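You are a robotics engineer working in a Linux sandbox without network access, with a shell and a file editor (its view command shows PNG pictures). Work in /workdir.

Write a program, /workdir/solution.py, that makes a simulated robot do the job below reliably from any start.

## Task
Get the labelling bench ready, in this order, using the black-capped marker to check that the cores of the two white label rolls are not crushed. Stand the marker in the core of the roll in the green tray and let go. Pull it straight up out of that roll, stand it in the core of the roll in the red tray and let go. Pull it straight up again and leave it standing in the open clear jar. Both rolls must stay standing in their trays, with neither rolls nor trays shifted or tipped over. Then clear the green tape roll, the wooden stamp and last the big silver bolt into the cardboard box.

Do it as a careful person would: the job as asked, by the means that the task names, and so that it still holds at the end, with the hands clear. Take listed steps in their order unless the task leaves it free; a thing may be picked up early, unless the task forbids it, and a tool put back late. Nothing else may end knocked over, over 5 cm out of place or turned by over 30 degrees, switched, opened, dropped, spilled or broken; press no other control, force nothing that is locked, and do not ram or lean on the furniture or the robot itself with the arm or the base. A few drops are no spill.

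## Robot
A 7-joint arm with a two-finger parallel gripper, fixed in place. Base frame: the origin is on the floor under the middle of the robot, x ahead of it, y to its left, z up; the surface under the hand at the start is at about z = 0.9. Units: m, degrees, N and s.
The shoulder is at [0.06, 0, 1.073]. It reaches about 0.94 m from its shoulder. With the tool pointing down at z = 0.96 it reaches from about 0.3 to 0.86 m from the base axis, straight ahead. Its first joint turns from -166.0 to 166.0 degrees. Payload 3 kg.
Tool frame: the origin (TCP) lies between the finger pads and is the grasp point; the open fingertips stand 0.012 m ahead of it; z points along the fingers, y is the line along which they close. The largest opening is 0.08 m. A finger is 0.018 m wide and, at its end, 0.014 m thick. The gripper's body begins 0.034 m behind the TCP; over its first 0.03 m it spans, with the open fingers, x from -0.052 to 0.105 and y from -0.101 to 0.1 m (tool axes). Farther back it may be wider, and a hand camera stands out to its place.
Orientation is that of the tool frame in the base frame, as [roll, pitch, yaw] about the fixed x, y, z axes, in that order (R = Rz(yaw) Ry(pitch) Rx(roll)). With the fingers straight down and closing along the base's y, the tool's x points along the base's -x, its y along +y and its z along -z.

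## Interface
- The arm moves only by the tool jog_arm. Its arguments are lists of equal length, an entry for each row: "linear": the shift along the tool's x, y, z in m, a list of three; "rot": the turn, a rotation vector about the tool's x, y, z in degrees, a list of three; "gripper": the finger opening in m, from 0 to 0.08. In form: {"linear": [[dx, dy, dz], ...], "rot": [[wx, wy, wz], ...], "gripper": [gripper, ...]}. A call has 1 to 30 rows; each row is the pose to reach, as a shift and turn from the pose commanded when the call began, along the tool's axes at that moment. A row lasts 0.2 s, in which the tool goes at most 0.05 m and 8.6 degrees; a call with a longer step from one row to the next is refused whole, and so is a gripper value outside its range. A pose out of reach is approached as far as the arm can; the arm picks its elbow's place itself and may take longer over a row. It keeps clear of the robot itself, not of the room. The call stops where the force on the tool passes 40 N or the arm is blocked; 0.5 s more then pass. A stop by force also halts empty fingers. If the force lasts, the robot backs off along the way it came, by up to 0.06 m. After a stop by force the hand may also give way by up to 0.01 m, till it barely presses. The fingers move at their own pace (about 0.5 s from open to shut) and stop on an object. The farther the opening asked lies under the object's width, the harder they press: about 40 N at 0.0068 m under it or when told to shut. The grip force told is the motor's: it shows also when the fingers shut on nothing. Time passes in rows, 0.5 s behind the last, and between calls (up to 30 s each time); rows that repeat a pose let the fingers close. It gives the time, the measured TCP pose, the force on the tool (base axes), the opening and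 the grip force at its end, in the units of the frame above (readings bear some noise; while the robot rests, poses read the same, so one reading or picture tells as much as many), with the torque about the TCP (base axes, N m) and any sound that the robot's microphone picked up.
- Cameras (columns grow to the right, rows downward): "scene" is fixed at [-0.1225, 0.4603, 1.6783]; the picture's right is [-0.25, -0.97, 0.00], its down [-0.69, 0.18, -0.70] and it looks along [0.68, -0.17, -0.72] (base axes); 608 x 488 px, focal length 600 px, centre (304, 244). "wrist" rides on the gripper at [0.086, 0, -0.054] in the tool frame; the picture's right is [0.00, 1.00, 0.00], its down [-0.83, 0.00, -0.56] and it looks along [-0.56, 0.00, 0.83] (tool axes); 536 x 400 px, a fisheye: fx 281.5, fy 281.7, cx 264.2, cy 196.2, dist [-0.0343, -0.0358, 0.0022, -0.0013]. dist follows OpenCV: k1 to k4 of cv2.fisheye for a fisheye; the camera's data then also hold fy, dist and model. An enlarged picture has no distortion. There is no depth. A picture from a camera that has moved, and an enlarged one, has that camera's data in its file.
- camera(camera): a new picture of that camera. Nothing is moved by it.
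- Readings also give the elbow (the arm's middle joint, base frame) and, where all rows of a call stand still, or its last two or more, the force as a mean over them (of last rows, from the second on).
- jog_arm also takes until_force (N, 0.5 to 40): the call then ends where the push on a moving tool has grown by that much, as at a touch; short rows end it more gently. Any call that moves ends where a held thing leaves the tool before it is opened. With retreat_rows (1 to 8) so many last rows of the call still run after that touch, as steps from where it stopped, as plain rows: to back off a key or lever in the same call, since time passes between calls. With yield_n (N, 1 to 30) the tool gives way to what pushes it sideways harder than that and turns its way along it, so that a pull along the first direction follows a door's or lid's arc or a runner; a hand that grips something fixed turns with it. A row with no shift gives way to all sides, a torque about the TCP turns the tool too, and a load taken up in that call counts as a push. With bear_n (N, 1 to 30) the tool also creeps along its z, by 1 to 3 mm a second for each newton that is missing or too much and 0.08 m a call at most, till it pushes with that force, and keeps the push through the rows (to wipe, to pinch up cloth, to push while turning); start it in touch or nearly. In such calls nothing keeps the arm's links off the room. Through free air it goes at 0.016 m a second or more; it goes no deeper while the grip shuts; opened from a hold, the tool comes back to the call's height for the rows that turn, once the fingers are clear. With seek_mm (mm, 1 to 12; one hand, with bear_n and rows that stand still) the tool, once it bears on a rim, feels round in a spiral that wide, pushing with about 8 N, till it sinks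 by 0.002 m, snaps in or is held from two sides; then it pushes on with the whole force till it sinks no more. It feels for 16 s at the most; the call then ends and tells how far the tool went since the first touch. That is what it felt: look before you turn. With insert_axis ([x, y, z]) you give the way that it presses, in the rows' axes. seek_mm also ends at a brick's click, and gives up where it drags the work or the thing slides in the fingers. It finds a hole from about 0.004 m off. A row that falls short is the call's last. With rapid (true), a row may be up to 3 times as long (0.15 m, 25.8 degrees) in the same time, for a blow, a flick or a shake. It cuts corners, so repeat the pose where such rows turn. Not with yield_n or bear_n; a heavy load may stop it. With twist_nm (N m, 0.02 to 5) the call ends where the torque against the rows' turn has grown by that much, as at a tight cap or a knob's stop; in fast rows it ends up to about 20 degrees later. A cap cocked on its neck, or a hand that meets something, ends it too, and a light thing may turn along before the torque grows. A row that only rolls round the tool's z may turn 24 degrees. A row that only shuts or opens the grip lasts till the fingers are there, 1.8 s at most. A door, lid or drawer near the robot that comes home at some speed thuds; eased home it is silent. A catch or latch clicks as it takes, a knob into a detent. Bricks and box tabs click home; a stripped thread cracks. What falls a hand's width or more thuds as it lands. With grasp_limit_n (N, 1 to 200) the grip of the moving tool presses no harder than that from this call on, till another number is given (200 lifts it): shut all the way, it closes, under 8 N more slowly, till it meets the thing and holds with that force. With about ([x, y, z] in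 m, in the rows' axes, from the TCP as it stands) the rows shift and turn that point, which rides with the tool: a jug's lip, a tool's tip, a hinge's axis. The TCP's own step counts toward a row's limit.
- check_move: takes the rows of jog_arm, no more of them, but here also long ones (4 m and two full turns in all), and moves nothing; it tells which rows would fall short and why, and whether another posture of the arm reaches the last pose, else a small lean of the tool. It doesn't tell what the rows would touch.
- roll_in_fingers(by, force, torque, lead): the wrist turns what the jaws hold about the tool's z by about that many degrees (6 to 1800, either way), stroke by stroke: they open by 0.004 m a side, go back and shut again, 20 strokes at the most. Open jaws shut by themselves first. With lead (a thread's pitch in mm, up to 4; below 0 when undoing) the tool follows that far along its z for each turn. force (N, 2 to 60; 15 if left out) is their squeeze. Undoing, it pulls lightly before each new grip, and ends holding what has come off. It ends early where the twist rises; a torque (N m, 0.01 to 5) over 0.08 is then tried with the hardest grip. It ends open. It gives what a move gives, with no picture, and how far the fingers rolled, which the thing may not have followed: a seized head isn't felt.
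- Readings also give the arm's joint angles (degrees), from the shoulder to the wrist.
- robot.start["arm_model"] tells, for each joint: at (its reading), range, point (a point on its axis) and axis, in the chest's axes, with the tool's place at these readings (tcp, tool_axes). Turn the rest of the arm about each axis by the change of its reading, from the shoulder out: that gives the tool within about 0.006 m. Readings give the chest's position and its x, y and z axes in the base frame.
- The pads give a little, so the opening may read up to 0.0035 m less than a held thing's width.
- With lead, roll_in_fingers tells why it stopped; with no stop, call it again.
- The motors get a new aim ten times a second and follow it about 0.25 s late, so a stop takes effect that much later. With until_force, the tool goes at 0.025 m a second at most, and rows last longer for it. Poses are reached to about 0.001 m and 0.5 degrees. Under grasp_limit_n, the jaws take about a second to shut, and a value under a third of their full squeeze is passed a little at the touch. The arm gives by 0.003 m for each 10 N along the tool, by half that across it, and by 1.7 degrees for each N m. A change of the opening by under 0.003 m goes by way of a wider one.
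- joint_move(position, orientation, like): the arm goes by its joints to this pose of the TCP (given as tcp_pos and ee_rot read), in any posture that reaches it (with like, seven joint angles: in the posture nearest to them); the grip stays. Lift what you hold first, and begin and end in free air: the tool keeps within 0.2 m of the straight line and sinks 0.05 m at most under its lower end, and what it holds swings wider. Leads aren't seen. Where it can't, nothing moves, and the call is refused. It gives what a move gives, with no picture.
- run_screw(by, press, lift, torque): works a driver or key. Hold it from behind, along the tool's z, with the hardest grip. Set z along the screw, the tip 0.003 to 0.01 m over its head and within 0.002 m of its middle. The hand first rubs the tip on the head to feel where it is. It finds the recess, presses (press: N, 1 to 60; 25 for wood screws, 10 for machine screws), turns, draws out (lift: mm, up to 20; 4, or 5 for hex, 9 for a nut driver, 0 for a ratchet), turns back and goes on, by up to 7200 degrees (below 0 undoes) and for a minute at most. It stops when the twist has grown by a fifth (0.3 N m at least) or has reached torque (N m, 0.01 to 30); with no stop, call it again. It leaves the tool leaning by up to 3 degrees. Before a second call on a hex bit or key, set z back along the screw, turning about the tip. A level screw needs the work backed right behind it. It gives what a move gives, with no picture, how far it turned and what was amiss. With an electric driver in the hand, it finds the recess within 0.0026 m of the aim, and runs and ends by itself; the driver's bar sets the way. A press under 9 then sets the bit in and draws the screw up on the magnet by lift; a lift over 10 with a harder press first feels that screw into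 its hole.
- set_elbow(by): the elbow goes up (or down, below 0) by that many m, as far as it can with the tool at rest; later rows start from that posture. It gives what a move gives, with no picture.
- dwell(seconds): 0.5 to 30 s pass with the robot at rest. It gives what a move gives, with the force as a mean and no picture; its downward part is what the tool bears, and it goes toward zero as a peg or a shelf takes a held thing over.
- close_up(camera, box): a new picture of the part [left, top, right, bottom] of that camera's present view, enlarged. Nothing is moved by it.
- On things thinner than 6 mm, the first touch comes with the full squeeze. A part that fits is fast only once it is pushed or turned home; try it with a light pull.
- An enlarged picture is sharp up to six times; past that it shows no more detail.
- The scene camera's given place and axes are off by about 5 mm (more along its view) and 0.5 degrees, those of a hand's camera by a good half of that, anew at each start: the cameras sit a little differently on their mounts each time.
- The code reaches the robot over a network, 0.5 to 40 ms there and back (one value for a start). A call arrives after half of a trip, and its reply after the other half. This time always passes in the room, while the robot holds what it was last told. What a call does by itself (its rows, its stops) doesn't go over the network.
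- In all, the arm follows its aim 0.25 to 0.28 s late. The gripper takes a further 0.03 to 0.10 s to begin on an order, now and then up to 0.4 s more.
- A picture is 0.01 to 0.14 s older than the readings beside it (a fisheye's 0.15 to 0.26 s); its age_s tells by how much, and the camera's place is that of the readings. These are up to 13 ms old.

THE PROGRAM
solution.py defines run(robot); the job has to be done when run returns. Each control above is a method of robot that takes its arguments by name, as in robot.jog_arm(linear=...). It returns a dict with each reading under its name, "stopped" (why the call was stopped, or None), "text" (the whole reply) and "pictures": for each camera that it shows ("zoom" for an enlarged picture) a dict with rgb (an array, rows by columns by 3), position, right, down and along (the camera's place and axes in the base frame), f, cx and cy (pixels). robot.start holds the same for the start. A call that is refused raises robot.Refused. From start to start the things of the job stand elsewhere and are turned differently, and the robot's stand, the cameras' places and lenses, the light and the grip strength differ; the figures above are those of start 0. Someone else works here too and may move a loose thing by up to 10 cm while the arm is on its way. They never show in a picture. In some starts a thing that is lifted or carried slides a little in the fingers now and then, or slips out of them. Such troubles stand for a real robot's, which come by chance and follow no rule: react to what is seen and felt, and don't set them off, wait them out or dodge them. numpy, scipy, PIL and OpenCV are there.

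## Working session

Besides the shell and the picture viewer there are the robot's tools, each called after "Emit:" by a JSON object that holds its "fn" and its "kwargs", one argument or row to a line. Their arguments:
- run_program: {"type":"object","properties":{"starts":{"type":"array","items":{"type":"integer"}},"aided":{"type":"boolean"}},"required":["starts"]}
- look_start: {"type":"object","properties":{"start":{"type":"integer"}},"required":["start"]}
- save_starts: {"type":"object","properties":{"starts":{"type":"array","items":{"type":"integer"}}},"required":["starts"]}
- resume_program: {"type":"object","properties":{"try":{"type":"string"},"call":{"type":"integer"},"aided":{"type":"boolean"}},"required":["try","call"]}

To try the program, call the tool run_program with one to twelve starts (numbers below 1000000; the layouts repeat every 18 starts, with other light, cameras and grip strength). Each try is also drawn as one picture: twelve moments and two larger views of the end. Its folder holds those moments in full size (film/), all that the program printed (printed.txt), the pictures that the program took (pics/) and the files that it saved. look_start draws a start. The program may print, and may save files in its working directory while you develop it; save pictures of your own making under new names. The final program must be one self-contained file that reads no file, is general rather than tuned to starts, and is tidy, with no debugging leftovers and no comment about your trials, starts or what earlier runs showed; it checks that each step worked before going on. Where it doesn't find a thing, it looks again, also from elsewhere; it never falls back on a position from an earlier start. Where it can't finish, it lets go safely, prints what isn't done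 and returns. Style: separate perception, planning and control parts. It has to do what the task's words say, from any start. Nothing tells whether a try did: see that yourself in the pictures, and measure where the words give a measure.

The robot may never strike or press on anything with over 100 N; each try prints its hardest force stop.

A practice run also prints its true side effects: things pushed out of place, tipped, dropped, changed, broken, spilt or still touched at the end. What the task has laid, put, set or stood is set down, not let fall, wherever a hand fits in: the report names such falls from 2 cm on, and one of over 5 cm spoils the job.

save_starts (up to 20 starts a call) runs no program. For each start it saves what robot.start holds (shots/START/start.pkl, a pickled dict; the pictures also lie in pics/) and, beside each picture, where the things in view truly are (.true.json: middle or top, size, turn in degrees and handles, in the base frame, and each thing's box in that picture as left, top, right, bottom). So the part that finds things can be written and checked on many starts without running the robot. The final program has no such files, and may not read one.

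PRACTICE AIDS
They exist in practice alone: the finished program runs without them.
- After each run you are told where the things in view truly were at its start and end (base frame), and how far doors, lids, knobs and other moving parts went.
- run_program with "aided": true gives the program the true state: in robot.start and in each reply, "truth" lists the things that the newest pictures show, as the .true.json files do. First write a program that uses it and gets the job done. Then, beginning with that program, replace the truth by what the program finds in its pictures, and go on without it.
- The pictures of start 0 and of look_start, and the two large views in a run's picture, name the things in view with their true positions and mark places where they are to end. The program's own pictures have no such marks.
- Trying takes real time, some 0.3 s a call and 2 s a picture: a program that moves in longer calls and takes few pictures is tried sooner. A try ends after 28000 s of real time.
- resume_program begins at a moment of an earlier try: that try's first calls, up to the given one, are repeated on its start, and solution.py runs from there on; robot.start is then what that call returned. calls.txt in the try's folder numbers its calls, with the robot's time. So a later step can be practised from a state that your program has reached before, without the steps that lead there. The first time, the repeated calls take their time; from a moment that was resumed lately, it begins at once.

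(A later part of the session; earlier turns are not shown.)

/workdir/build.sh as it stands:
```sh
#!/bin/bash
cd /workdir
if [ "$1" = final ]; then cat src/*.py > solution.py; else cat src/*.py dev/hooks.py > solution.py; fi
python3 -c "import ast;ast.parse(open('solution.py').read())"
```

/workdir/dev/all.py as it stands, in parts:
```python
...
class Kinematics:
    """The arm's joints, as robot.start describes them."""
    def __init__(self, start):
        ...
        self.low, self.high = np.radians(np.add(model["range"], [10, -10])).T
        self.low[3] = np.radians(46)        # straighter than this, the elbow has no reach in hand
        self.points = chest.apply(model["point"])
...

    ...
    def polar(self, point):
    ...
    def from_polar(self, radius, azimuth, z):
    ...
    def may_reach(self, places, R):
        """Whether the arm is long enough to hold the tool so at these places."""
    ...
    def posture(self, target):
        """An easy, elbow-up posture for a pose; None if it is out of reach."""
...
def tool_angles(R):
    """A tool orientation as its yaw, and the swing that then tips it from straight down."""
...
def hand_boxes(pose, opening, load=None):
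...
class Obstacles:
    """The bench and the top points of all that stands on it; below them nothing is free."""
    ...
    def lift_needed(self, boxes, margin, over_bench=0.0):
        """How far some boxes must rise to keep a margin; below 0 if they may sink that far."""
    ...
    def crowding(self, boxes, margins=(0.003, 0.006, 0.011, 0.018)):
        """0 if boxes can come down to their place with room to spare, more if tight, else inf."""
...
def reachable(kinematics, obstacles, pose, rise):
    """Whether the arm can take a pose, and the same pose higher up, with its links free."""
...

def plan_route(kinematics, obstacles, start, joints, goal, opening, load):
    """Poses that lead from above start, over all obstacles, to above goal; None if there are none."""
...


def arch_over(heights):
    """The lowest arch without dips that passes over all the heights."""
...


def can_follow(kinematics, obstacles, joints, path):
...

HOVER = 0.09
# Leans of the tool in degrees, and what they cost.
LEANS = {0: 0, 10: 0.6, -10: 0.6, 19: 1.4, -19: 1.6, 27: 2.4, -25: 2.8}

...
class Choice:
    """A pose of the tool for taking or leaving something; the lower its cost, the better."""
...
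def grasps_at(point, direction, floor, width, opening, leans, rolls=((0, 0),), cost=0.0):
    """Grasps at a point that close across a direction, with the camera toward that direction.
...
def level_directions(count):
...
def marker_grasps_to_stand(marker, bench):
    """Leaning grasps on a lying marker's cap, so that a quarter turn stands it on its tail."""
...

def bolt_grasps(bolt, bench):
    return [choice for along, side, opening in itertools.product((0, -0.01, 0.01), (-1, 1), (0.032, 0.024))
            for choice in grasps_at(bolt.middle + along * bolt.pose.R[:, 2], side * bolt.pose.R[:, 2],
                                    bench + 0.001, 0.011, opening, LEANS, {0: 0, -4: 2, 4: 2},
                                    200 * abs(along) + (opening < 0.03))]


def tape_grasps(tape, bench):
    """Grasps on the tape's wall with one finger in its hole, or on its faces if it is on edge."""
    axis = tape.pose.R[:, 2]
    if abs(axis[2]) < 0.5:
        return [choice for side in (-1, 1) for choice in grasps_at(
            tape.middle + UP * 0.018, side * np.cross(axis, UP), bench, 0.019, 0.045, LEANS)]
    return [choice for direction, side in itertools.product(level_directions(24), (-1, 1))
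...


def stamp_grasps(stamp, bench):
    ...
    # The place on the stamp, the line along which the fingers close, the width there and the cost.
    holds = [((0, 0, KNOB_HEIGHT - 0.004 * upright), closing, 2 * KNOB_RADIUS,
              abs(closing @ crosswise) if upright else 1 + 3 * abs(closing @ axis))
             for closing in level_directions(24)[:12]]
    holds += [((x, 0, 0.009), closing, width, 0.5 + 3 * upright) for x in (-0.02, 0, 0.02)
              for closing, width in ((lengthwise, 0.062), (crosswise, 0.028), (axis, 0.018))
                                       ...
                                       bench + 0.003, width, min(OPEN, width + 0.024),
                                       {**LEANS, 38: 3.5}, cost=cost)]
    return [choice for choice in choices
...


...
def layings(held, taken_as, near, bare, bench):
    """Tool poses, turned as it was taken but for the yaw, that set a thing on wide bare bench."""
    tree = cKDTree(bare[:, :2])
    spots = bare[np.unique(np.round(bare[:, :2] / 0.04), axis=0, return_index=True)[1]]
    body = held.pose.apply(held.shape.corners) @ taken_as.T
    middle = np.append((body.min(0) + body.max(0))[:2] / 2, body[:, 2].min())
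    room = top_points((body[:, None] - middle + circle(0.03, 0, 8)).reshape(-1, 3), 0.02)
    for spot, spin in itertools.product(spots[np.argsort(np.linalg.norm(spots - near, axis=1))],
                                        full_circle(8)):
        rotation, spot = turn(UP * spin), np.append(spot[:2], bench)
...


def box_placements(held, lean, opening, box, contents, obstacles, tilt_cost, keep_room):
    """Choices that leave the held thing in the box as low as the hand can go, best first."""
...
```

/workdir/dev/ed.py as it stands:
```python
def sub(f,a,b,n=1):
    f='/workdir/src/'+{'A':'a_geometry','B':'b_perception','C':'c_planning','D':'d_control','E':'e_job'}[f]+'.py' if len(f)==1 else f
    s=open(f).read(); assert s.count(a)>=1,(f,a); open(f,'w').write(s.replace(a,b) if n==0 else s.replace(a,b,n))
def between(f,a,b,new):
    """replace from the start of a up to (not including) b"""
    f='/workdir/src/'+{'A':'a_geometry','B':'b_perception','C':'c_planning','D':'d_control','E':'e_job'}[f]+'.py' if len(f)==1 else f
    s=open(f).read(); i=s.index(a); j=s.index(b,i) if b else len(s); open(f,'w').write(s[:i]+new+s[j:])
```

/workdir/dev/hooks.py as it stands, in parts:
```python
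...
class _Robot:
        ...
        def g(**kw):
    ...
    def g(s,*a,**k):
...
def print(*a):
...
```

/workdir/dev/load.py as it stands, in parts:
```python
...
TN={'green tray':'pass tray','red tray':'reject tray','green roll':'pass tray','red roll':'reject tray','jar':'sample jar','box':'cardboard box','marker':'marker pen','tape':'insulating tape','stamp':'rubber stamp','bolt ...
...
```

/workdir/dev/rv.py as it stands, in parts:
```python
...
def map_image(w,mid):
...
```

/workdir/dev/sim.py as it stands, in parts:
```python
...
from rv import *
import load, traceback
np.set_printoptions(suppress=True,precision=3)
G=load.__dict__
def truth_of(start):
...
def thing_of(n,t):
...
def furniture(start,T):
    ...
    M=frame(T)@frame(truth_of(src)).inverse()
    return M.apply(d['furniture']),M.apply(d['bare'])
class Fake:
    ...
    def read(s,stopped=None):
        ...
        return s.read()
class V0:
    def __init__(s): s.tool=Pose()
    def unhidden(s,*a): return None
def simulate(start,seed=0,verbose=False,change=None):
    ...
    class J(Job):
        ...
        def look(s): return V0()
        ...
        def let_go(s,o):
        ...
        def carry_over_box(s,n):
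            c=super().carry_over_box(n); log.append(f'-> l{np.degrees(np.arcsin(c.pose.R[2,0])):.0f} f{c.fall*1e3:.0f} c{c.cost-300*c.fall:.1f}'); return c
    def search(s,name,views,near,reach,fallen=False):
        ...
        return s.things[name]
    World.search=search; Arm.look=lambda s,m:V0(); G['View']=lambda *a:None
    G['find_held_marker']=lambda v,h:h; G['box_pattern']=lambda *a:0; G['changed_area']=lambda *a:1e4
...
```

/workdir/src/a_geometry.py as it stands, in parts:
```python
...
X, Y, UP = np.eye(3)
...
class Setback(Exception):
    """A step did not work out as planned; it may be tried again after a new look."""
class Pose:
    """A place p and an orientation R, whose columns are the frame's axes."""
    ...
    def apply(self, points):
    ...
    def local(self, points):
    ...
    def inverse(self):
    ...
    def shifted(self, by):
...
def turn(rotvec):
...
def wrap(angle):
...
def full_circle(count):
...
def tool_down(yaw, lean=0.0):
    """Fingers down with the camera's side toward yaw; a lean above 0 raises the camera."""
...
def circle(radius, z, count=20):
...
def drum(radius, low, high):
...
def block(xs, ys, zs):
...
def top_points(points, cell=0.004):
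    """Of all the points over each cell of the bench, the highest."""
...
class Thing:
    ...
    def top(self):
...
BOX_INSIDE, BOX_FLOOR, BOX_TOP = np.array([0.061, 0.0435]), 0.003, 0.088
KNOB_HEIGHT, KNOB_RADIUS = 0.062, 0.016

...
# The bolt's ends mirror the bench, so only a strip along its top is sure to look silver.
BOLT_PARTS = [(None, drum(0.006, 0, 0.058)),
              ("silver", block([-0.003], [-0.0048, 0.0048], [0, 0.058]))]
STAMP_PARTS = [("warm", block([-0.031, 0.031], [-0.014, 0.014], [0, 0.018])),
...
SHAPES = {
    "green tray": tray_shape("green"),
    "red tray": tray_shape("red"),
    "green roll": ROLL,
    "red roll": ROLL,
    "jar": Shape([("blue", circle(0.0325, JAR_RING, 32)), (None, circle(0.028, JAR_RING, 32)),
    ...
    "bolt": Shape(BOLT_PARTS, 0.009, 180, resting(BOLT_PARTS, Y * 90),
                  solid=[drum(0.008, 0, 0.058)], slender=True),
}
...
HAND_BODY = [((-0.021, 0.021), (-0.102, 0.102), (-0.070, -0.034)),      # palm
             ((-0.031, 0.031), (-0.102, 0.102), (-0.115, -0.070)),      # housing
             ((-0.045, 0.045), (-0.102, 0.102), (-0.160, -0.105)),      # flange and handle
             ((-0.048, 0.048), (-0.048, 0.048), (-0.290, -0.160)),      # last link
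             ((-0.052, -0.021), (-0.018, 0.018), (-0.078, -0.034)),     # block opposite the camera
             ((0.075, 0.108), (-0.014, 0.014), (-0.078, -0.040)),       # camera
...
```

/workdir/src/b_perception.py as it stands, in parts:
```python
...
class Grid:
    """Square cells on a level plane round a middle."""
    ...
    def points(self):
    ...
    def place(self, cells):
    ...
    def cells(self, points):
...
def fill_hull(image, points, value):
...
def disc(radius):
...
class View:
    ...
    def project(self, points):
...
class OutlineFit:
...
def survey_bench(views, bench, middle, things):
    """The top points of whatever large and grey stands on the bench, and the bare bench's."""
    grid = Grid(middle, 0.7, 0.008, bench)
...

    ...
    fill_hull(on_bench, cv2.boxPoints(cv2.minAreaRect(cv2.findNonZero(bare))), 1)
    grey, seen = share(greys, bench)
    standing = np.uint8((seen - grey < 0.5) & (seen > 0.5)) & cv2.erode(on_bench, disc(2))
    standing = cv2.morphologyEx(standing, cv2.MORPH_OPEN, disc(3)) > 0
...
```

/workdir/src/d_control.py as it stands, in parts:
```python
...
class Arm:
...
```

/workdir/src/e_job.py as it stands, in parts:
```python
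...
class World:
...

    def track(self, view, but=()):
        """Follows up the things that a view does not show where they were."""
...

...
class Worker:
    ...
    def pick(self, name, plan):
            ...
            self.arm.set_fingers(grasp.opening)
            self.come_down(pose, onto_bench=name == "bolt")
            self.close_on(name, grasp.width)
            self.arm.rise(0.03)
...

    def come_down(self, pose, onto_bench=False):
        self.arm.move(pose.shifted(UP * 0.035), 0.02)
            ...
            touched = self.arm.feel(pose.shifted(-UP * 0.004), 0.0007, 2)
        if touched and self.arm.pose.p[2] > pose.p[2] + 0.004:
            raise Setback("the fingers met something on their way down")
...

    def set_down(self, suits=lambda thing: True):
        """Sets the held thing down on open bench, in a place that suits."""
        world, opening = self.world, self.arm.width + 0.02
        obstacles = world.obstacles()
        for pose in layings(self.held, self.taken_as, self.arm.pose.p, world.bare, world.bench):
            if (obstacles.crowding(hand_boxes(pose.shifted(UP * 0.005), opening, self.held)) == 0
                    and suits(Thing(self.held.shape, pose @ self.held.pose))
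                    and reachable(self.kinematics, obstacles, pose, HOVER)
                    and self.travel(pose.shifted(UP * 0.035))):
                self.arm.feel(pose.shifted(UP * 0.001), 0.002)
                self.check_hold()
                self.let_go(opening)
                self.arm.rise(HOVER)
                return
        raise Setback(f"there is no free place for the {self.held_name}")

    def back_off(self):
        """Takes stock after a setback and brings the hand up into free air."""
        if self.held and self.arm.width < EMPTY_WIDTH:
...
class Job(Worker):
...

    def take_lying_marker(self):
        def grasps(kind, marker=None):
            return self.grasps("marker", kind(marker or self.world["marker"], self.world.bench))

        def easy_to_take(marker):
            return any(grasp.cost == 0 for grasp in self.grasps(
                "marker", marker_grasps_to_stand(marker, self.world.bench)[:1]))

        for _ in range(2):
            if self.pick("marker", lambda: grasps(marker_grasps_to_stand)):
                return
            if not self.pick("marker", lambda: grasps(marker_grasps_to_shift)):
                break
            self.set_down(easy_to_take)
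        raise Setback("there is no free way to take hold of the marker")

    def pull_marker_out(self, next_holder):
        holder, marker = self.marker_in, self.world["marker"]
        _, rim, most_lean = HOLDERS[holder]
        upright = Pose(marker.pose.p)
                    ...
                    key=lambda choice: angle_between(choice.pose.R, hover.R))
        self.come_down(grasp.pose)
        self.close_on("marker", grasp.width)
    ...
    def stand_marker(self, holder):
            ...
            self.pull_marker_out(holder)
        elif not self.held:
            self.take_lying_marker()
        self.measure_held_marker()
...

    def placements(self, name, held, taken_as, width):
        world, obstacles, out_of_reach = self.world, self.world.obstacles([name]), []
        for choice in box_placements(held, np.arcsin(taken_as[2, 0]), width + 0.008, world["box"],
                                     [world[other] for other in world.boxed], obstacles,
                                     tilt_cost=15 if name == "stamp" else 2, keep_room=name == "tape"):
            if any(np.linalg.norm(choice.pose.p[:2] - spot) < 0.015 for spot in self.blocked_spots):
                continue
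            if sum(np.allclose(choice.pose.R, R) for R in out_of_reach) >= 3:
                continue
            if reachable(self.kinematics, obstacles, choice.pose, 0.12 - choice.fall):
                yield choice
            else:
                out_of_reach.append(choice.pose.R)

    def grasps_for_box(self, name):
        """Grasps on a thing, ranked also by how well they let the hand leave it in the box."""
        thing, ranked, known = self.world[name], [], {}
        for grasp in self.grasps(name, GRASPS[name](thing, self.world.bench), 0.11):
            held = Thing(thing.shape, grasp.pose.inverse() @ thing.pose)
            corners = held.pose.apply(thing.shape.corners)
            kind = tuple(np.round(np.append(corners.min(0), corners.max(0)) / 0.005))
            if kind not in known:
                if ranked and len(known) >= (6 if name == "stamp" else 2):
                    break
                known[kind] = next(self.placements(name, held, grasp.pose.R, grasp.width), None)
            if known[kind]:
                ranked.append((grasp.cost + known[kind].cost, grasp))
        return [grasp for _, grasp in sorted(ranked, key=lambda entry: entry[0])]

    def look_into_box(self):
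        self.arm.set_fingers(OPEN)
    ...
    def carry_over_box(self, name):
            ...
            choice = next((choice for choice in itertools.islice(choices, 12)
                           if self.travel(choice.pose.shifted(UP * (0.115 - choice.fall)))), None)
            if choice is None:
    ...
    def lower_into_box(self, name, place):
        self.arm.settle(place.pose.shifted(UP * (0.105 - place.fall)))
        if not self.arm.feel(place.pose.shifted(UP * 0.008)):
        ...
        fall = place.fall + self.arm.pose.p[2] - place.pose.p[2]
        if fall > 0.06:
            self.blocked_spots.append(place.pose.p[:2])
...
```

```bash
cd /workdir/dev; python3 - <<'E'
from ed import *
between('C','def box_placements',None,'''def fall_cost(fall):
    return 300 * fall + 1200 * max(0, fall - 0.045)


def box_placements(kinematics, obstacles, box, contents, held, lean, opening, tilt_cost, keep_room):
    """Choices that leave the held thing in the box as low as the hand can go, best first.

    Each radian by which the tool's lean differs from the given one costs tilt_cost; with
    keep_room the thing goes to one end of the box.
    """
    body = held.pose.apply(held.shape.corners)
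    middle = body.mean(0)
    outline = top_points(held.pose.apply(held.shape.surface) @ tool_down(0, lean).T, 0.008)
    outline = outline @ tool_down(0, lean) - middle
    spots = block(np.linspace(-0.045, 0.045, 19), np.linspace(-0.03, 0.03, 11), [0])
    filled = box.pose.local(np.vstack([thing.top for thing in contents] + [np.full(3, 9.0)]))
    queue = []
    for new_lean in [lean] + [a for a in np.radians(list(LEANS)) if 0.05 < abs(a - lean) < 0.6]:
        upright = tool_down(0, new_lean)[2]
        under_palm = np.min(block(*HAND_BODY[0]) @ upright) - np.min(body @ upright)
        least_fall = max(0, BOX_TOP + 0.003 - BOX_FLOOR - under_palm)
        in_the_way = cKDTree(filled[filled[:, 2] > least_fall, :2])
        for yaw in full_circle(24):
            R = tool_down(yaw, new_lean)
            spread = (body - middle) @ R.T @ box.pose.R
            places = box.pose.apply(spots + UP * (BOX_FLOOR - spread[:, 2].min())) - R @ middle
            to_walls = np.minimum(BOX_INSIDE - spots[:, :2] - spread[:, :2].max(0),
                                  BOX_INSIDE + spots[:, :2] + spread[:, :2].min(0)).min(1)
            fits = (to_walls > 0.004) & kinematics.may_reach(places + UP * BOX_HOVER, R)
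            covered = spots[fits, None] + outline @ R.T @ box.pose.R
            to_others = in_the_way.query(covered[..., :2], distance_upper_bound=0.008)[0].min(1)
            costs = (0.012 / np.minimum(to_walls[fits], 0.012) - 1
                     + 0.024 / np.clip(to_others, 0.002, 0.008) - 3
                     + keep_room * 150 * np.maximum(0, 0.025 - np.abs(spots[fits, 0]))
                     + tilt_cost * abs(new_lean - lean))
            for k in np.argsort(costs)[:48:3]:
                queue.append((costs[k] + fall_cost(least_fall), len(queue), False,
                              Choice(Pose(places[fits][k], R), opening, costs[k])))
    heapq.heapify(queue)
    while queue:
        cost, n, checked, choice = heapq.heappop(queue)
        if not checked:
            fall = max(0, obstacles.lift_needed(hand_boxes(choice.pose, opening), 0.003))
            if fall < MOST_FALL:
                choice = replace(choice, pose=choice.pose.shifted(UP * fall), fall=fall)
                heapq.heappush(queue, (choice.cost + fall_cost(fall), n, True, choice))
        elif reachable(kinematics, obstacles, choice.pose, BOX_HOVER - choice.fall):
            yield replace(choice, cost=cost)
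''')
sub('C','HOVER = 0.09\n','''HOVER = 0.09            # over a grasp, for a last look
BOX_HOVER = 0.108       # of a thing over its place on the box's floor
MOST_FALL = 0.058       # the hand does not fit between the box's flaps, so low things drop in
''')
between('E','    def placements(self','    def look_into_box','''    def placements(self, name, held, taken_as, width):
        world = self.world
        choices = box_placements(self.kinematics, world.obstacles([name]), world["box"],
                                 [world[other] for other in world.boxed], held,
                                 np.arcsin(taken_as[2, 0]), width + 0.008,
                                 tilt_cost=9 if name == "stamp" else 2, keep_room=name == "tape")
        return (choice for choice in choices
                if all(np.linalg.norm(choice.pose.p[:2] - spot) > 0.015 for spot in self.blocked_spots))

    def grasps_for_box(self, name):
        """Grasps on a thing, ranked also by how well they let the hand leave it in the box."""
        thing, ranked, places, good_enough = self.world[name], [], {}, np.inf
        for grasp in self.grasps(name, GRASPS[name](thing, self.world.bench), HOVER):
            held = Thing(thing.shape, grasp.pose.inverse() @ thing.pose)
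            corners = held.pose.apply(thing.shape.corners)
            kind = tuple(np.round(np.append(corners.min(0), corners.max(0)) / 0.005))
            if grasp.cost > good_enough or (ranked and len(places) >= 20):
                break
            if kind not in places:
                places[kind] = next(self.placements(name, held, grasp.pose.R, grasp.width), None)
            if places[kind]:
                cost = grasp.cost + places[kind].cost
                ranked.append((cost, grasp))
                good_enough = min(good_enough, cost - fall_cost(min(places[kind].fall, 0.04)) + 0.5)
        return [grasp for _, grasp in sorted(ranked, key=lambda entry: entry[0])]

''')
sub('E','UP * (0.115 - choice.fall)','UP * (BOX_HOVER - choice.fall)')
sub('E','UP * (0.105 - place.fall)','UP * (BOX_HOVER - 0.005 - place.fall)')
sub('E','        if fall > 0.06:','        if fall > MOST_FALL + 0.004:')
between('E','    def take_lying_marker','    def pull_marker_out','''    def take_lying_marker(self):
        """Takes the marker by its cap, after laying it elsewhere if it is hemmed in."""
        def grasps(kind):
            return self.grasps("marker", kind(self.world["marker"], self.world.bench))

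        def easy_to_take(marker):
            return abs(marker.pose.R[2, 2]) < 0.3 and any(grasp.cost == 0 for grasp in self.grasps(
                "marker", marker_grasps_to_stand(marker, self.world.bench)[:1]))

        for _ in range(3):
            if self.held:
                self.set_down(easy_to_take)
            if self.pick("marker", lambda: grasps(marker_grasps_to_stand)):
                return
            if not self.pick("marker", lambda: grasps(marker_grasps_to_shift)):
                break
        raise Setback("there is no free way to take hold of the marker")

''')
sub('E','''        elif not self.held:
            self.take_lying_marker()''','''        elif not self.held or not any(self.stands(holder, self.held, self.arm.pose)):
            self.take_lying_marker()''')
sub('E','''            self.come_down(pose, onto_bench=name == "bolt")
''','''            self.come_down(name, pose)
''')
sub('E','self.come_down(grasp.pose)','self.come_down("marker", grasp.pose)')
between('E','    def come_down','        if touched and self.arm.pose.p[2] >','''    def come_down(self, name, pose):
        """Lowers the open fingers round a thing; for the thin bolt, right down to the bench."""
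        self.arm.move(pose.shifted(UP * 0.035), 0.02)
        self.arm.settle(pose.shifted(UP * 0.035))
        if not self.marker_in or name != "marker":
            if self.world.is_missing(name, self.arm.look(self.world.mount), 0.5):
                raise Setback(f"the {name} is no longer under the fingers")
        onto_bench = name == "bolt"
        touched = self.arm.feel(pose.shifted(UP * 0.003 * onto_bench))
        if onto_bench and not touched:
            touched = self.arm.feel(pose.shifted(-UP * 0.004), 0.0007, 2)
''')
between('E','    def track(self','\n\n# ====','''    def is_missing(self, name, view, strictness=1.0):
        """Whether a view shows a thing's place, and the thing not there."""
        thing = self[name]
        fit = OutlineFit([view], [view.unhidden(self.others(name))], thing.shape, thing.pose)
        match = fit.match(thing.pose)
        return match is not None and match < strictness * thing.shape.least_match

    def track(self, view, but=()):
        """Follows up the things that a view does not show where they were."""
        for name, thing in list(self.things.items()):
            near = np.linalg.norm(thing.middle - view.camera.p) < 0.45
            if near and name not in (*but, *self.boxed) and self.is_missing(name, view):
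                self.search(name, [view], thing.middle, 0.13)
''')
sub('/workdir/dev/sim.py','''class V0:''','''    def joint_move(s,position,orientation,like):
        s.pose=Pose(position,Rotation.from_euler('xyz',orientation,degrees=True).as_matrix()); s.q=np.radians(like); s.jm=getattr(s,'jm',0)+1; return s.read()
class V0:''')
sub('/workdir/dev/sim.py','World.search=search;','World.search=search; World.is_missing=lambda *a:False;')
sub('/workdir/dev/sim.py',"c{c.cost-300*c.fall:.1f}","c{c.cost-fall_cost(c.fall):.1f}")
E
(python3 sim.py 0 1 2 3 4 5 6 7 8 > /tmp/a.txt 2>&1 & python3 sim.py 9 10 11 12 13 14 15 16 17 > /tmp/b.txt 2>&1; wait); cat /tmp/a.txt /tmp/b.txt | sed 's/marker /m/g' | cut -c1-220
```

```text
0 0 OK   17s r0.59 ml26 ml-15 ml-15 tape l19 -> l0 f27 c1.6 stamp l-0 -> l0 f0 c0.2 bolt l0 -> l0 f43 c0.0
1 0 OK   17s r0.54 ml32 ml-15 ml-15 tape l19 -> l0 f27 c1.6 stamp l0 -> l0 f0 c0.4 bolt l0 -> l0 f43 c0.0
2 0 OK   26s r0.84 ml0 ml38 ml-15 ml-15 tape l10 -> l-19 f33 c2.0 stamp l0 -> l19 f3 c5.7 bolt l-10 -> l-25 f47 c1.1
3 0 FAIL 36s r0.82 ml32 ml-15 ml-15 tape l10 -> l-19 f33 c2.0 stamp l-19 !!there is no free way into the box for the stamp !!there is no free way into the box for the stamp
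4 0 OK   14s r0.54 ml26 ml-15 ml-15 tape l-10 -> l0 f32 c1.3 stamp l-10 -> l-19 f10 c3.4 bolt l0 -> l0 f43 c0.0
5 0 OK   10s r0.58 ml38 ml-15 ml-15 tape l19 -> l0 f27 c1.6 stamp l-10 -> l-10 f0 c0.2 bolt l-0 -> l-0 f43 c0.0
6 0 FAIL 14s r0.81 ml38 ml-15 ml-15 tape l10 -> l-19 f33 c2.0 stamp l-10 -> l-10 f1 c9.0 !!there is no free way to take hold of the bolt !!there is no free way to take hold of the bolt
7 0 OK   12s r0.80 ml38 ml-15 ml-15 tape l-25 -> l-10 f32 c1.7 stamp l19 -> l19 f6 c1.4 bolt l10 -> l-10 f37 c0.7
8 0 OK   15s r0.63 ml0 ml38 ml-15 ml-15 tape l-19 -> l0 f27 c1.7 stamp l0 -> l0 f0 c0.1 bolt l-10 -> l0 f37 c0.3
9 0 OK   28s r0.81 ml38 ml-15 ml-15 tape l19 -> l-10 f27 c2.0 stamp l-10 -> l-19 f8 c2.6 bolt l0 -> l-25 f45 c4.1
10 0 FAIL 17s r0.68 ml-0 ml38 ml-15 ml-15 tape l19 -> l0 f27 c1.6 stamp l-10 -> l-10 f15 c2.4 !!there is no free way to take hold of the bolt !!there is no free way to take hold of the bolt
11 0 OK   15s r0.76 ml38 ml-15 ml-15 tape l19 -> l0 f27 c1.6 stamp l-19 -> l-10 f7 c2.0 bolt l0 -> l0 f43 c0.0
12 0 FAIL 12s r0.67 ml38 ml-15 ml-15 tape l19 -> l0 f27 c1.6 !!there is no free way to take hold of the stamp !!there is no free way to take hold of the stamp
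13 0 FAIL 8s r0.75 ml38 ml-15 ml-15 tape l19 -> l0 f27 c1.6 !!there is no free way to take hold of the stamp !!there is no free way to take hold of the stamp
14 0 OK   12s r0.82 ml38 ml-15 ml-15 tape l19 -> l-10 f28 c2.0 stamp l-10 -> l-10 f0 c9.0 bolt l0 -> l-19 f43 c1.1
15 0 OK   16s r0.55 ml38 ml-15 ml-15 tape l19 -> l0 f27 c1.6 stamp l0 -> l0 f0 c0.4 bolt l-10 -> l0 f37 c0.3
16 0 FAIL 5s r0.54 ml0 !!there is no free place for the m!!there is no free place for the marker
17 0 FAIL 4s r0.73 ml-0 !!there is no free place for the m!!there is no free place for the marker
```

```bash
cd /workdir/dev; python3 - <<'E'
from ed import *
sub('C','''        under_palm = np.min(block(*HAND_BODY[0]) @ upright) - np.min(body @ upright)
''','''        under_palm = np.min(block(*HAND_BODY[0]) @ upright) - np.min(body @ upright)
        settling = np.min((body - middle) @ tool_down(0, lean)[2]) - np.min((body - middle) @ upright)
''')
sub('C','''tilt_cost * abs(new_lean - lean))''','''tilt_cost * abs(new_lean - lean) + 300 * max(0, settling))''')
E
cat > dbg2.py <<'E'
from sim import *
import collections
def ang(R): return f'y{np.degrees(tool_angles(R)[0]):.0f}/l{np.degrees(np.arcsin(R[2,0])):.0f}'
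def diagnose(job,name):
    w,k=job.world,job.kinematics
    print('  q',np.degrees(job.arm.joints).round(),job.arm.pose.p)
    if job.held:
        P=list(itertools.islice(job.placements(name,job.held,job.taken_as,job.arm.width),12))
        for c in P[:6]:
            print('  ',ang(c.pose.R),round(c.fall,3),np.degrees(k.posture(c.pose)).round(),plan_route(k,w.obstacles(),job.arm.pose,job.arm.joints,c.pose.shifted(UP*(BOX_HOVER-c.fall)),job.arm.width,job.held) is not None)
        return
    ch=GRASPS[name](w[name],w.bench); ob=w.obstacles([name]); st=collections.Counter()
    for c in ch:
        l=round(np.degrees(np.arcsin(c.pose.R[2,0])))
        st[l,'far' if not k.may_reach(c.pose.p+UP*HOVER,c.pose.R) else 'crowded' if ob.crowding(hand_boxes(c.pose,c.opening))==np.inf else 'ik' if not reachable(k,ob,c.pose,HOVER) else 'ok']+=1
    print('  ',sorted((a,b) for a,b in st.items() if a[1] in('ok','ik')))
    G_=job.grasps_for_box(name); print('  ranked',len(G_),[(ang(g.pose.R),plan_route(k,w.obstacles(),job.arm.pose,job.arm.joints,g.pose.shifted(UP*HOVER),0.08,None) is not None) for g in G_[:8]])
if __name__=='__main__':
    ims=[]
    for a in sys.argv[1:]:
        st,_,seed=a.partition(':'); job=simulate(int(st),int(seed or 0))
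        name=next((n for n in GRASPS if n not in job.world.boxed),None)
        if name and job.marker_in=='jar': diagnose(job,name)
        ims.append(cv2.resize(map_image(job.world,job.middle)[60:440,60:440].copy(),None,fx=0.8,fy=0.8,interpolation=cv2.INTER_AREA))
    cv2.imwrite('/tmp/m.png',np.hstack(ims))
E
python3 dbg2.py 3 6 10 12 13 2>&1 | sed 's/marker /m/g' | cut -c1-250
```

```text
3 0 FAIL 32s r0.82 ml32 ml-15 ml-15 tape l-10 -> l-10 f44 c1.4 stamp l-19 !!there is no free way into the box for the stamp !!there is no free way into the box for the stamp
  q [42. 47. -3. 50. -1. 65. 11.] [0.694 0.532 1.1  ]
   y165/l-25 0.008 [ 23.  50.  -6.  64. -13.  46.  42.] False
   y-135/l-19 0.005 [ 12.  45.   4.  71.   9.  48. -36.] False
   y-135/l-19 0.005 [ 12.  48.   4.  67.   9.  49. -36.] False
   y-105/l-19 0.005 [  9.  50.   5.  62.  15.  61. -69.] False
   y180/l-19 0.005 [18. 44. -2. 74. -5. 44. 20.] False
   y135/l-19 0.005 [ 22.  50.  -5.  61. -15.  61.  70.] False
6 0 FAIL 14s r0.81 ml38 ml-15 ml-15 tape l-19 -> l-10 f36 c2.8 stamp l-19 -> l-19 f25 c0.3 !!there is no free way to take hold of the bolt !!there is no free way to take hold of the bolt
  q [15. 19.  4. 89. -2. 72.  1.] [0.682 0.214 1.1  ]
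   []
  ranked 0 []
10 0 FAIL 15s r0.68 ml-0 ml38 ml-15 ml-15 tape l0 -> l0 f38 c0.9 stamp l19 -> l19 f6 c0.8 !!there is no free way to take hold of the bolt !!there is no free way to take hold of the bolt
  q [31. 15. -0. 95.  0. 70. -0.] [0.606 0.328 1.1  ]
   []
  ranked 0 []
12 0 OK   9s r0.67 ml38 ml-15 ml-15 tape l0 -> l0 f38 c0.9 stamp l-10 -> l-10 f1 c0.4 bolt l0 -> l0 f43 c0.0
13 0 FAIL 8s r0.75 ml38 ml-15 ml-15 tape l0 -> l0 f38 c0.9 !!there is no free way to take hold of the stamp !!there is no free way to take hold of the stamp
  q [11. 41. -3. 56.  2. 71. -1.] [0.841 0.12  1.11 ]
   []
  ranked 0 []
```

View /tmp/m.png

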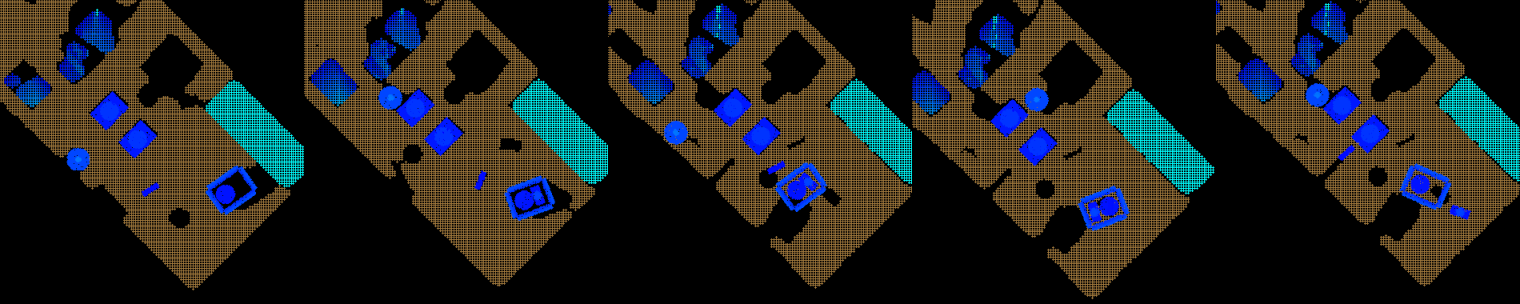

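```bash
cd /workdir/dev; python3 - <<'E'
from sim import *
ims=[]
for st in (6,10,13):
    T=truth_of(st); s=pickle.load(open(f'/workdir/shots/{st}/start.pkl','rb')); v=View(s['pictures']['scene'])
    x,y=v.project(np.array(T['cardboard box']['centre'])); ims.append(cv2.resize(cv2.getRectSubPix(v.rgb,(220,170),(float(x),float(y))),None,fx=2,fy=2))
    b=thing_of('box',T['cardboard box']); k=Kinematics(s)
    for n in ('bolt','stamp','tape'):
        t=thing_of(n,T[TN[n]]); print(st,n,b.pose.local(t.middle).round(3),round((T[TN[n]]['yaw']-T['cardboard box']['yaw']+90)%180-90),'gap to flaps',cKDTree(b.top[:,:2]).query(t.top[:,:2])[0].min().round(3))
    print('shoulder in box',b.pose.local(k.shoulder).round(2))
cv2.imwrite('/tmp/m.png',np.hstack(ims)[...,::-1])
E
```

```text
6 bolt [-0.14   0.118  0.006] 48 gap to flaps 0.091
6 stamp [0.    0.199 0.039] -28 gap to flaps 0.116
6 tape [-0.332  0.285  0.009] -6 gap to flaps 0.322
shoulder in box [-0.8   0.13  0.17]
10 bolt [ 0.032 -0.106  0.006] -9 gap to flaps 0.037
10 stamp [-0.136 -0.099  0.039] -33 gap to flaps 0.063
10 tape [-0.114 -0.29   0.009] 76 gap to flaps 0.208
shoulder in box [ 0.66 -0.16  0.17]
13 bolt [0.3   0.004 0.006] 66 gap to flaps 0.207
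13 stamp [-0.147  0.032  0.039] 5 gap to flaps 0.04
13 tape [0.146 0.181 0.009] -32 gap to flaps 0.118
shoulder in box [0.57 0.49 0.17]
```

View /tmp/m.png

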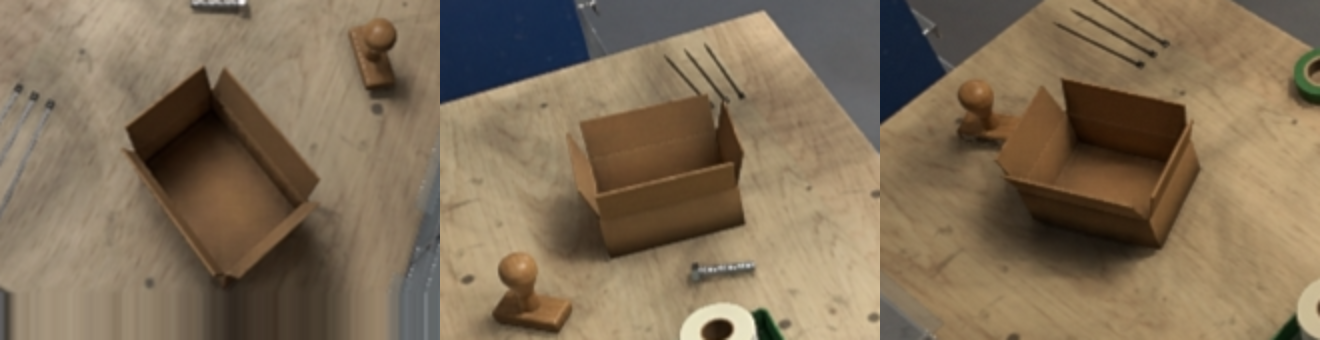

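```bash
cd /workdir/dev; python3 - <<'E'
from sim import *
T=truth_of(13); k=Fake(13).k; k=Kinematics(Fake(13).start)
st=thing_of('stamp',T[TN['stamp']]); b=thing_of('box',T[TN['box']]); ob=Obstacles(0.9,b.top)
az=k.polar(st.middle)[1]
for lean in (10,19,27,35,45):
    s=''
    for dy in range(-60,61,15):
        R=tool_down(az+np.radians(dy),np.radians(lean)); p=Pose(st.pose.apply(UP*0.058),R)
        L=[ob.lift_needed([bx],0.003) for bx in hand_boxes(p,0.056)]
        s+=f' {dy}:{max(L)*1e3:.0f}({np.argmax(L)}){"" if k.may_reach(p.p+UP*0.09,R) else "F"}'
    print(lean,s)
E
```

```text
10  -60:-45(7)F -45:-45(7)F -30:-45(7)F -15:-30(1)F 0:3(0)F 15:3(0)F 30:3(0)F 45:3(0)F 60:2(0)F
19  -60:-3(4)F -45:-0(4)F -30:-6(4)F -15:-2(4)F 0:8(0)F 15:7(0)F 30:7(0)F 45:7(0)F 60:5(0)F
27  -60:15(4)F -45:16(4)F -30:13(4) -15:15(4) 0:13(0) 15:13(0) 30:13(0) 45:9(0)F 60:6(0)F
35  -60:27(4)F -45:28(4) -30:25(4) -15:27(4) 0:17(0) 15:18(0) 30:18(0) 45:14(0) 60:7(0)F
45  -60:38(4)F -45:39(4) -30:37(4) -15:39(4) 0:24(0) 15:24(0) 30:24(0) 45:24(0) 60:8(0)F
```

```bash
cd /workdir/dev; python3 - <<'E'
from ed import *
sub('C','np.radians(46) ','np.radians(42) ')
between('C','def plan_route','def arch_over','''def sweep_path(kinematics, start, goal, long_way, inward, upright):
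    """Poses that go round the robot from start to goal.

    On the way the hand draws in by so much, and loses that share of its tilt.
    """
    (radius, azimuth), (end_radius, end_azimuth) = kinematics.polar(start.p), kinematics.polar(goal.p)
    (yaw, tilt), (end_yaw, end_tilt) = tool_angles(start.R), tool_angles(goal.R)
    sweep, spin = wrap(end_azimuth - azimuth), wrap(end_yaw - yaw)
    spin -= long_way * np.copysign(2 * np.pi, spin)
    travel = abs(sweep) * max(radius, end_radius) + abs(end_radius - radius) + 2 * inward
    turning = abs(spin) + (1 + upright) * np.linalg.norm(end_tilt - tilt)
    path = []
    for t in np.linspace(0, 1, 3 + int((1.4 if inward else 1) * max(travel / 0.025, turning / 0.09))):
        bulge, share = np.sin(np.pi * t), t * t * (3 - 2 * t) if inward else t
        r = radius + share * (end_radius - radius)
        place = kinematics.from_polar(max(r - inward * bulge, min(r, 0.4)), azimuth + share * sweep,
                                      start.p[2] + share * (goal.p[2] - start.p[2]))
        tipped = turn((tilt + share * (end_tilt - tilt)) * (1 - upright * bulge ** 2))
        path.append(Pose(place, tipped @ tool_down(yaw + share * spin)))
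    return path


def plan_route(kinematics, obstacles, start, joints, goal, opening, load):
    """Poses that lead from above start, over all obstacles, to above goal; None if there are none."""
    def lift(pose, end_margin):
        from_ends = min(np.linalg.norm(pose.p - end.p) for end in (start, goal))
        margin = min(0.02, end_margin + 0.3 * from_ends)
        return max(0, obstacles.lift_needed(hand_boxes(pose, opening, load), margin, 0.025))

    for end_margin, (inward, upright), long_way in itertools.product(
            (0.02, 0.002), ((0, 0), (0.08, 0.7), (0.18, 1)), (False, True)):
        at_ends = max(lift(start, end_margin), lift(goal, end_margin))
        if at_ends > 0.16 or (end_margin < 0.02 and not inward):
            continue
        path = sweep_path(kinematics, start, goal, long_way, inward, upright)
        lifts = np.array([lift(pose, end_margin) for pose in path])
        if lifts.max() < 0.12 + at_ends + inward:
            path = [pose.shifted(UP * height) for pose, height in zip(path, arch_over(lifts))]
            if can_follow(kinematics, obstacles, joints, path + [goal]):
                return path
    return None


''')
between('C','def bolt_grasps','def tape_grasps','''def bolt_grasps(bolt, bench):
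    """Grasps across the bolt's shank, askew ones that turn it as they close, and ones on its ends."""
    axis, floor = bolt.pose.R[:, 2], bench + 0.001
    holds = [(along * axis, skew, 0.011, opening, 200 * abs(along) + abs(skew) / 8 + (opening < 0.03))
             for along, opening in itertools.product((0, -0.01, 0.01), (0.032, 0.024))
             for skew in ((0, -13, 13, -26, 26) if opening > 0.03 and not along else (0,))]
    holds.append((0, 90, BOLT_LENGTH, 0.076, 6))
    return [choice for (offset, skew, width, opening, cost), side in itertools.product(holds, (-1, 1))
            for choice in grasps_at(bolt.middle + offset, side * turn(UP * np.radians(skew)) @ axis,
                                    floor, width, opening, LEANS, cost=cost)]


''')
sub('A','drum(0.006, 0, 0.058)','drum(0.006, 0, BOLT_LENGTH)')
sub('A','[0, 0.058]))]','[0, BOLT_LENGTH]))]')
sub('A','drum(0.008, 0, 0.058)','drum(0.008, 0, BOLT_LENGTH)')
sub('A','KNOB_HEIGHT, KNOB_RADIUS = 0.062, 0.016','KNOB_HEIGHT, KNOB_RADIUS, BOLT_LENGTH = 0.062, 0.016, 0.058')
between('C','    holds = [((0, 0, KNOB_HEIGHT - 0.004','    holds += [((x, 0, 0.009)','''    heights = {KNOB_HEIGHT - 0.004: 0, KNOB_HEIGHT + 0.005: 3} if upright else {KNOB_HEIGHT: 1}
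    holds = [((0, 0, height), closing, 2 * KNOB_RADIUS,
              cost + (abs(closing @ crosswise) if upright else 3 * abs(closing @ axis)))
             for closing in level_directions(24)[:12] for height, cost in heights.items()]
''')
sub('C','{**LEANS, 38: 3.5}','{**LEANS, 23: 2, 38: 3.5}')
E
cat > simall.sh <<'E'
#!/bin/bash
cd /workdir/dev; A=(); B=(); i=0; for a in "$@"; do if ((i++%2)); then B+=($a); else A+=($a); fi; done
python3 sim.py "${A[@]}" > /tmp/a.txt 2>&1 & python3 sim.py "${B[@]}" > /tmp/b.txt 2>&1; wait
cat /tmp/a.txt /tmp/b.txt | sort -n | sed 's/marker /m/g; s/there is //g; s/ml-15 ml-15//'
E
chmod +x simall.sh; ./simall.sh 3 6 10 13 16 17 | cut -c1-200
```

```text
3 0 OK   22s r0.82 ml32  tape l-10 -> l-10 f41 c1.3 stamp l23 -> l23 f9 c3.4 bolt l10 -> l-10 f37 c3.5
6 0 OK   27s r0.81 ml38  tape l10 -> l10 f41 c1.5 stamp l-10 -> l-10 f0 c0.6 bolt l19 -> l10 f41 c1.5
10 0 FAIL 21s r0.68 ml-0 ml38  tape l0 -> l0 f38 c1.3 stamp l10 -> l10 f0 c0.2 !!no free way to take hold of the bolt !!no free way to take hold of the bolt
13 0 OK   15s r0.75 ml38  tape l0 -> l0 f38 c0.9 stamp l23 -> l23 f0 c9.0 bolt l-0 -> l0 f44 c0.0
16 0 FAIL 7s r0.54 ml0 !!no free place for the m!!no free place for the marker
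17 0 FAIL 7s r0.73 ml-0 !!no free place for the m!!no free place for the marker
```

```bash
cd /workdir/dev; python3 - <<'E'
from sim import *
T=truth_of(10); k=Kinematics(Fake(10).start)
th={n:thing_of(n,T[TN[n]]) for n in SHAPES}
for c in bolt_grasps(th['bolt'],0.9):
    if c.width>0.05:
        s=''
        for n in ('box','green roll','green tray'):
            ob=Obstacles(0.9,th[n].top); L=[ob.lift_needed([bx],0.003) for bx in hand_boxes(c.pose,c.opening)]; s+=f' {n}:{max(L)*1e3:.0f}({np.argmax(L)})'
        print(round(np.degrees(tool_angles(c.pose.R)[0])),round(np.degrees(np.arcsin(c.pose.R[2,0]))),s)
print(th['bolt'].pose.local(th['green roll'].middle), th['bolt'].pose.local(th['box'].middle))
import collections
for st in (16,17):
    job=simulate(st); w=job.world; ob=w.obstacles(); cnt=collections.Counter()
    for pose in layings(job.held,job.taken_as,job.arm.pose.p,w.bare,w.bench):
        m=Thing(job.held.shape,pose@job.held.pose)
        if ob.crowding(hand_boxes(pose.shifted(UP*0.005),0.04,job.held))>0: cnt['crowd']+=1; continue
        g=marker_grasps_to_stand(m,w.bench)
        cnt[round(ob.crowding(hand_boxes(g[0].pose,g[0].opening)),1),round(g[0].cost,1),reachable(job.kinematics,ob,g[0].pose,HOVER)]+=1
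        if sum(cnt.values())>600: break
    print(cnt)
E
```

```text
117 0  box:44(4) green roll:12(5) green tray:-1(7)
117 10  box:51(4) green roll:-1(7) green tray:-1(7)
117 -10  box:34(4) green roll:30(5) green tray:-1(7)
117 19  box:58(4) green roll:-1(7) green tray:-1(7)
117 -19  box:-1(7) green roll:48(5) green tray:14(5)
117 27  box:64(4) green roll:-1(7) green tray:-1(7)
117 -25  box:-1(7) green roll:60(5) green tray:25(5)
-63 0  box:18(6) green roll:-1(7) green tray:-1(7)
-63 10  box:7(6) green roll:-1(7) green tray:-1(7)
-63 -10  box:32(5) green roll:-1(7) green tray:-1(7)
-63 19  box:7(5) green roll:-1(7) green tray:-1(7)
-63 -19  box:50(0) green roll:-1(7) green tray:-1(7)
-63 27  box:6(5) green roll:-1(7) green tray:-1(7)
-63 -25  box:60(5) green roll:-1(7) green tray:-1(7)
[-0.025 -0.123  0.026] [-0.038  0.1   -0.019]
16 0 FAIL 7s r0.54 marker l0 !!there is no free place for the marker !!there is no free place for the marker
Counter({'crowd': 285, (inf, 0, False): 36, (inf, 0, np.True_): 7, (0.0, 0, False): 4, (0.0, 0, np.True_): 3, (1.3, 0, np.True_): 1, (1.3, 0, np.False_): 1, (0.3, 0, False): 1})
17 0 FAIL 6s r0.73 marker l-0 !!there is no free place for the marker !!there is no free place for the marker
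Counter({'crowd': 358, (inf, 0, np.False_): 20, (inf, 0, np.True_): 10, (0.0, 0, False): 2, (0.3, 0, np.False_): 1})
```

```bash
cd /workdir/dev; python3 - <<'E'
from ed import *
sub('C','27: 2.4, -25: 2.8}','27: 2.4, -25: 2.8, 36: 4}')
sub('C','{**LEANS, 23: 2, 38: 3.5}','{**LEANS, 23: 2}')
sub('C','np.round(bare[:, :2] / 0.04)','np.round(bare[:, :2] / 0.03)')
sub('C','''                                        full_circle(8)):''','''                                        full_circle(12)):''')
sub('B','''    grey, seen = share(greys, bench)
''','''    under_things = np.zeros_like(bare)
    for thing in things:
        fill_hull(under_things, grid.cells(thing.top), 1)
    bare |= cv2.dilate(under_things, disc(2)) & cv2.erode(on_bench, disc(3))
    grey, seen = share(greys, bench)
''')
sub('B','''and the bare bench's."""''','''and the clear wood's."""''')
between('E','    def set_down(self','    def back_off','''    def set_down(self, suits=lambda thing: True):
        """Sets the held thing down on open bench, in a place that suits."""
        world, opening = self.world, self.arm.width + 0.02
        obstacles = world.obstacles()
        for pose in layings(self.held, self.taken_as, self.arm.pose.p, world.bare, world.bench):
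            laid = Thing(self.held.shape, pose @ self.held.pose)
            if (obstacles.tree.query(laid.pose.apply(laid.shape.corners)[:, :2])[0].min() > 0.03
                    and obstacles.lift_needed(hand_boxes(pose, opening, self.held), 0.012) < 0.004
                    and suits(laid) and reachable(self.kinematics, obstacles, pose, HOVER)
                    and self.travel(pose.shifted(UP * 0.035))):
                self.arm.feel(pose.shifted(UP * 0.001), 0.002)
                self.check_hold()
                self.let_go(opening)
                self.arm.rise(HOVER)
                return
        raise Setback(f"there is no free place for the {self.held_name}")

''')
sub('E','any(grasp.cost == 0 for grasp','any(grasp.cost < 0.5 for grasp')
sub('/workdir/dev/sim.py',"    return M.apply(d['furniture']),M.apply(d['bare'])","""    old=[thing_of(n,truth_of(src)[TN[n]]).top for n in SHAPES]; g=Grid(d['bare'].mean(0),0.8,0.008,0.9).points.reshape(-1,3)
    hull=Delaunay(d['bare'][:,:2]); g=g[(cKDTree(np.vstack(old)[:,:2]).query(g[:,:2])[0]<0.018)&(hull.find_simplex(g[:,:2])>=0)]
    return M.apply(d['furniture']),M.apply(np.vstack([d['bare'],g]))""")
sub('/workdir/dev/sim.py',"import load, traceback","import load, traceback\nfrom scipy.spatial import Delaunay")
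E
./simall.sh 10 16 17 2 8 9 | cut -c1-200
```

```text
2 0 OK   47s r0.84 ml0 ml38  tape l-10 -> l-19 f41 c2.7 stamp l-10 -> l-19 f3 c11.0 bolt l0 -> l-25 f45 c4.8
8 0 OK   19s r0.63 ml0 ml38  tape l-10 -> l0 f32 c2.9 stamp l-0 -> l-0 f0 c0.1 bolt l-10 -> l0 f37 c1.8
9 0 OK   27s r0.81 ml38  tape l-10 -> l-10 f41 c0.9 stamp l-10 -> l-10 f0 c9.0 bolt l-10 -> l-10 f46 c0.5
10 0 FAIL 18s r0.68 ml-0 ml38  tape l-0 -> l-0 f38 c1.3 stamp l10 -> l10 f0 c0.2 !!no free way to take hold of the bolt !!no free way to take hold of the bolt
16 0 OK   20s r0.54 ml0 ml38  tape l0 -> l0 f38 c0.9 stamp l0 -> l0 f0 c0.2 bolt l10 -> l0 f37 c1.8
17 0 FAIL 11s r0.73 ml-0 !!no free place for the m!!no free place for the marker
```

```bash
cd /workdir/dev; python3 - <<'E'
from dbg2 import *
job=simulate(10); w=job.world; k=job.kinematics; ob=w.obstacles(['bolt'])
for c in bolt_grasps(w['bolt'],0.9):
    if c.width>0.05 and c.pose.R[2,0]>0.3:
        L=[ob.lift_needed([bx],0.003) for bx in hand_boxes(c.pose,c.opening)]
        print(ang(c.pose.R),f'{max(L)*1e3:.1f}({np.argmax(L)})',reachable(k,ob,c.pose,HOVER),c.pose.p)
job=simulate(17); w=job.world; k=job.kinematics; ob=w.obstacles(); cnt=collections.Counter(); pts=[]
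for pose in layings(job.held,job.taken_as,job.arm.pose.p,w.bare,w.bench):
    m=Thing(job.held.shape,pose@job.held.pose)
    if ob.tree.query(m.pose.apply(m.shape.corners)[:, :2])[0].min() <0.03: cnt['near']+=1; continue
    if ob.lift_needed(hand_boxes(pose,0.04,job.held),0.012)>0.004: cnt['crowd']+=1; continue
    g=marker_grasps_to_stand(m,w.bench)
    cnt[float(round(ob.crowding(hand_boxes(g[0].pose,g[0].opening)),1)),bool(reachable(k,ob,g[0].pose,HOVER)),bool(reachable(k,ob,pose,HOVER))]+=1
print(cnt)
cv2.imwrite('/tmp/m.png',map_image(w,job.middle))
E
```

```text
10 0 FAIL 16s r0.68 marker l-0 marker l38 marker l-15 marker l-15 tape l-0 -> l-0 f38 c1.3 stamp l10 -> l10 f0 c0.2 !!there is no free way to take hold of the bolt !!there is no free way to take hold of the bolt
y117/l19 57.9(4) True [0.605 0.327 0.915]
y117/l27 64.2(4) True [0.605 0.327 0.916]
y117/l36 72.1(4) True [0.605 0.327 0.916]
y-63/l19 7.0(5) True [0.605 0.327 0.915]
y-63/l27 6.0(5) True [0.605 0.327 0.916]
y-63/l36 0.9(4) True [0.605 0.327 0.916]
17 0 FAIL 10s r0.73 marker l-0 !!there is no free place for the marker !!there is no free place for the marker
Counter({'near': 2181, 'crowd': 388, (inf, False, False): 33, (inf, True, True): 32, (inf, False, True): 31, (0.0, False, False): 9, (inf, True, False): 6, (1.3, True, True): 4, (1.3, False, False): 4, (0.0, True, False): 3, (0.3, False, False): 3, (1.3, False, True): 2, (3.0, True, True): 1, (0.0, False, True): 1, (3.0, False, False): 1, (0.3, True, False): 1})
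```

View /tmp/m.png

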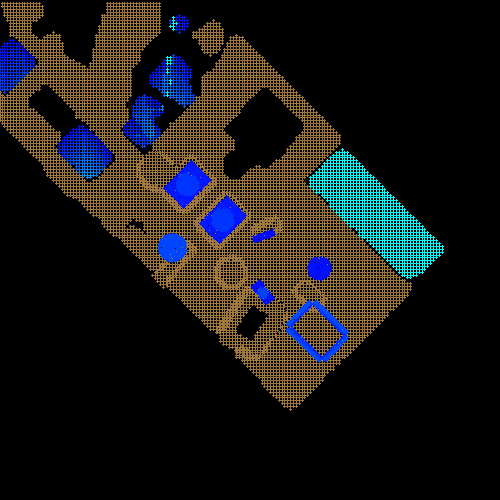

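```bash
cd /workdir/dev; python3 - <<'E'
from ed import *
sub('C','-25: 2.8, 36: 4}','-25: 2.8, 33: 4}')
sub('E','''any(grasp.cost < 0.5 for grasp in self.grasps(
                "marker", marker_grasps_to_stand(marker, self.world.bench)[:1]))''','''any(grasp.cost < 2.5 for grasp in self.grasps(
                "marker", [choice for choice in marker_grasps_to_stand(marker, self.world.bench)
                           if choice.cost < 1]))''')
sub('C','circle(0.03, 0, 8)','circle(0.025, 0, 8)')
sub('E','[0].min() > 0.03\n','[0].min() > 0.025\n')
E
./simall.sh 10 17 | cut -c1-200; cd ..; ./build.sh
```

```text
10 0 OK   23s r0.68 ml-0 ml32  tape l0 -> l0 f38 c0.9 stamp l10 -> l10 f10 c0.9 bolt l33 -> l0 f42 c2.2
17 0 OK   17s r0.73 ml-0 ml32  tape l-0 -> l-0 f38 c1.2 stamp l0 -> l0 f0 c0.1 bolt l-0 -> l-0 f43 c0.0
```

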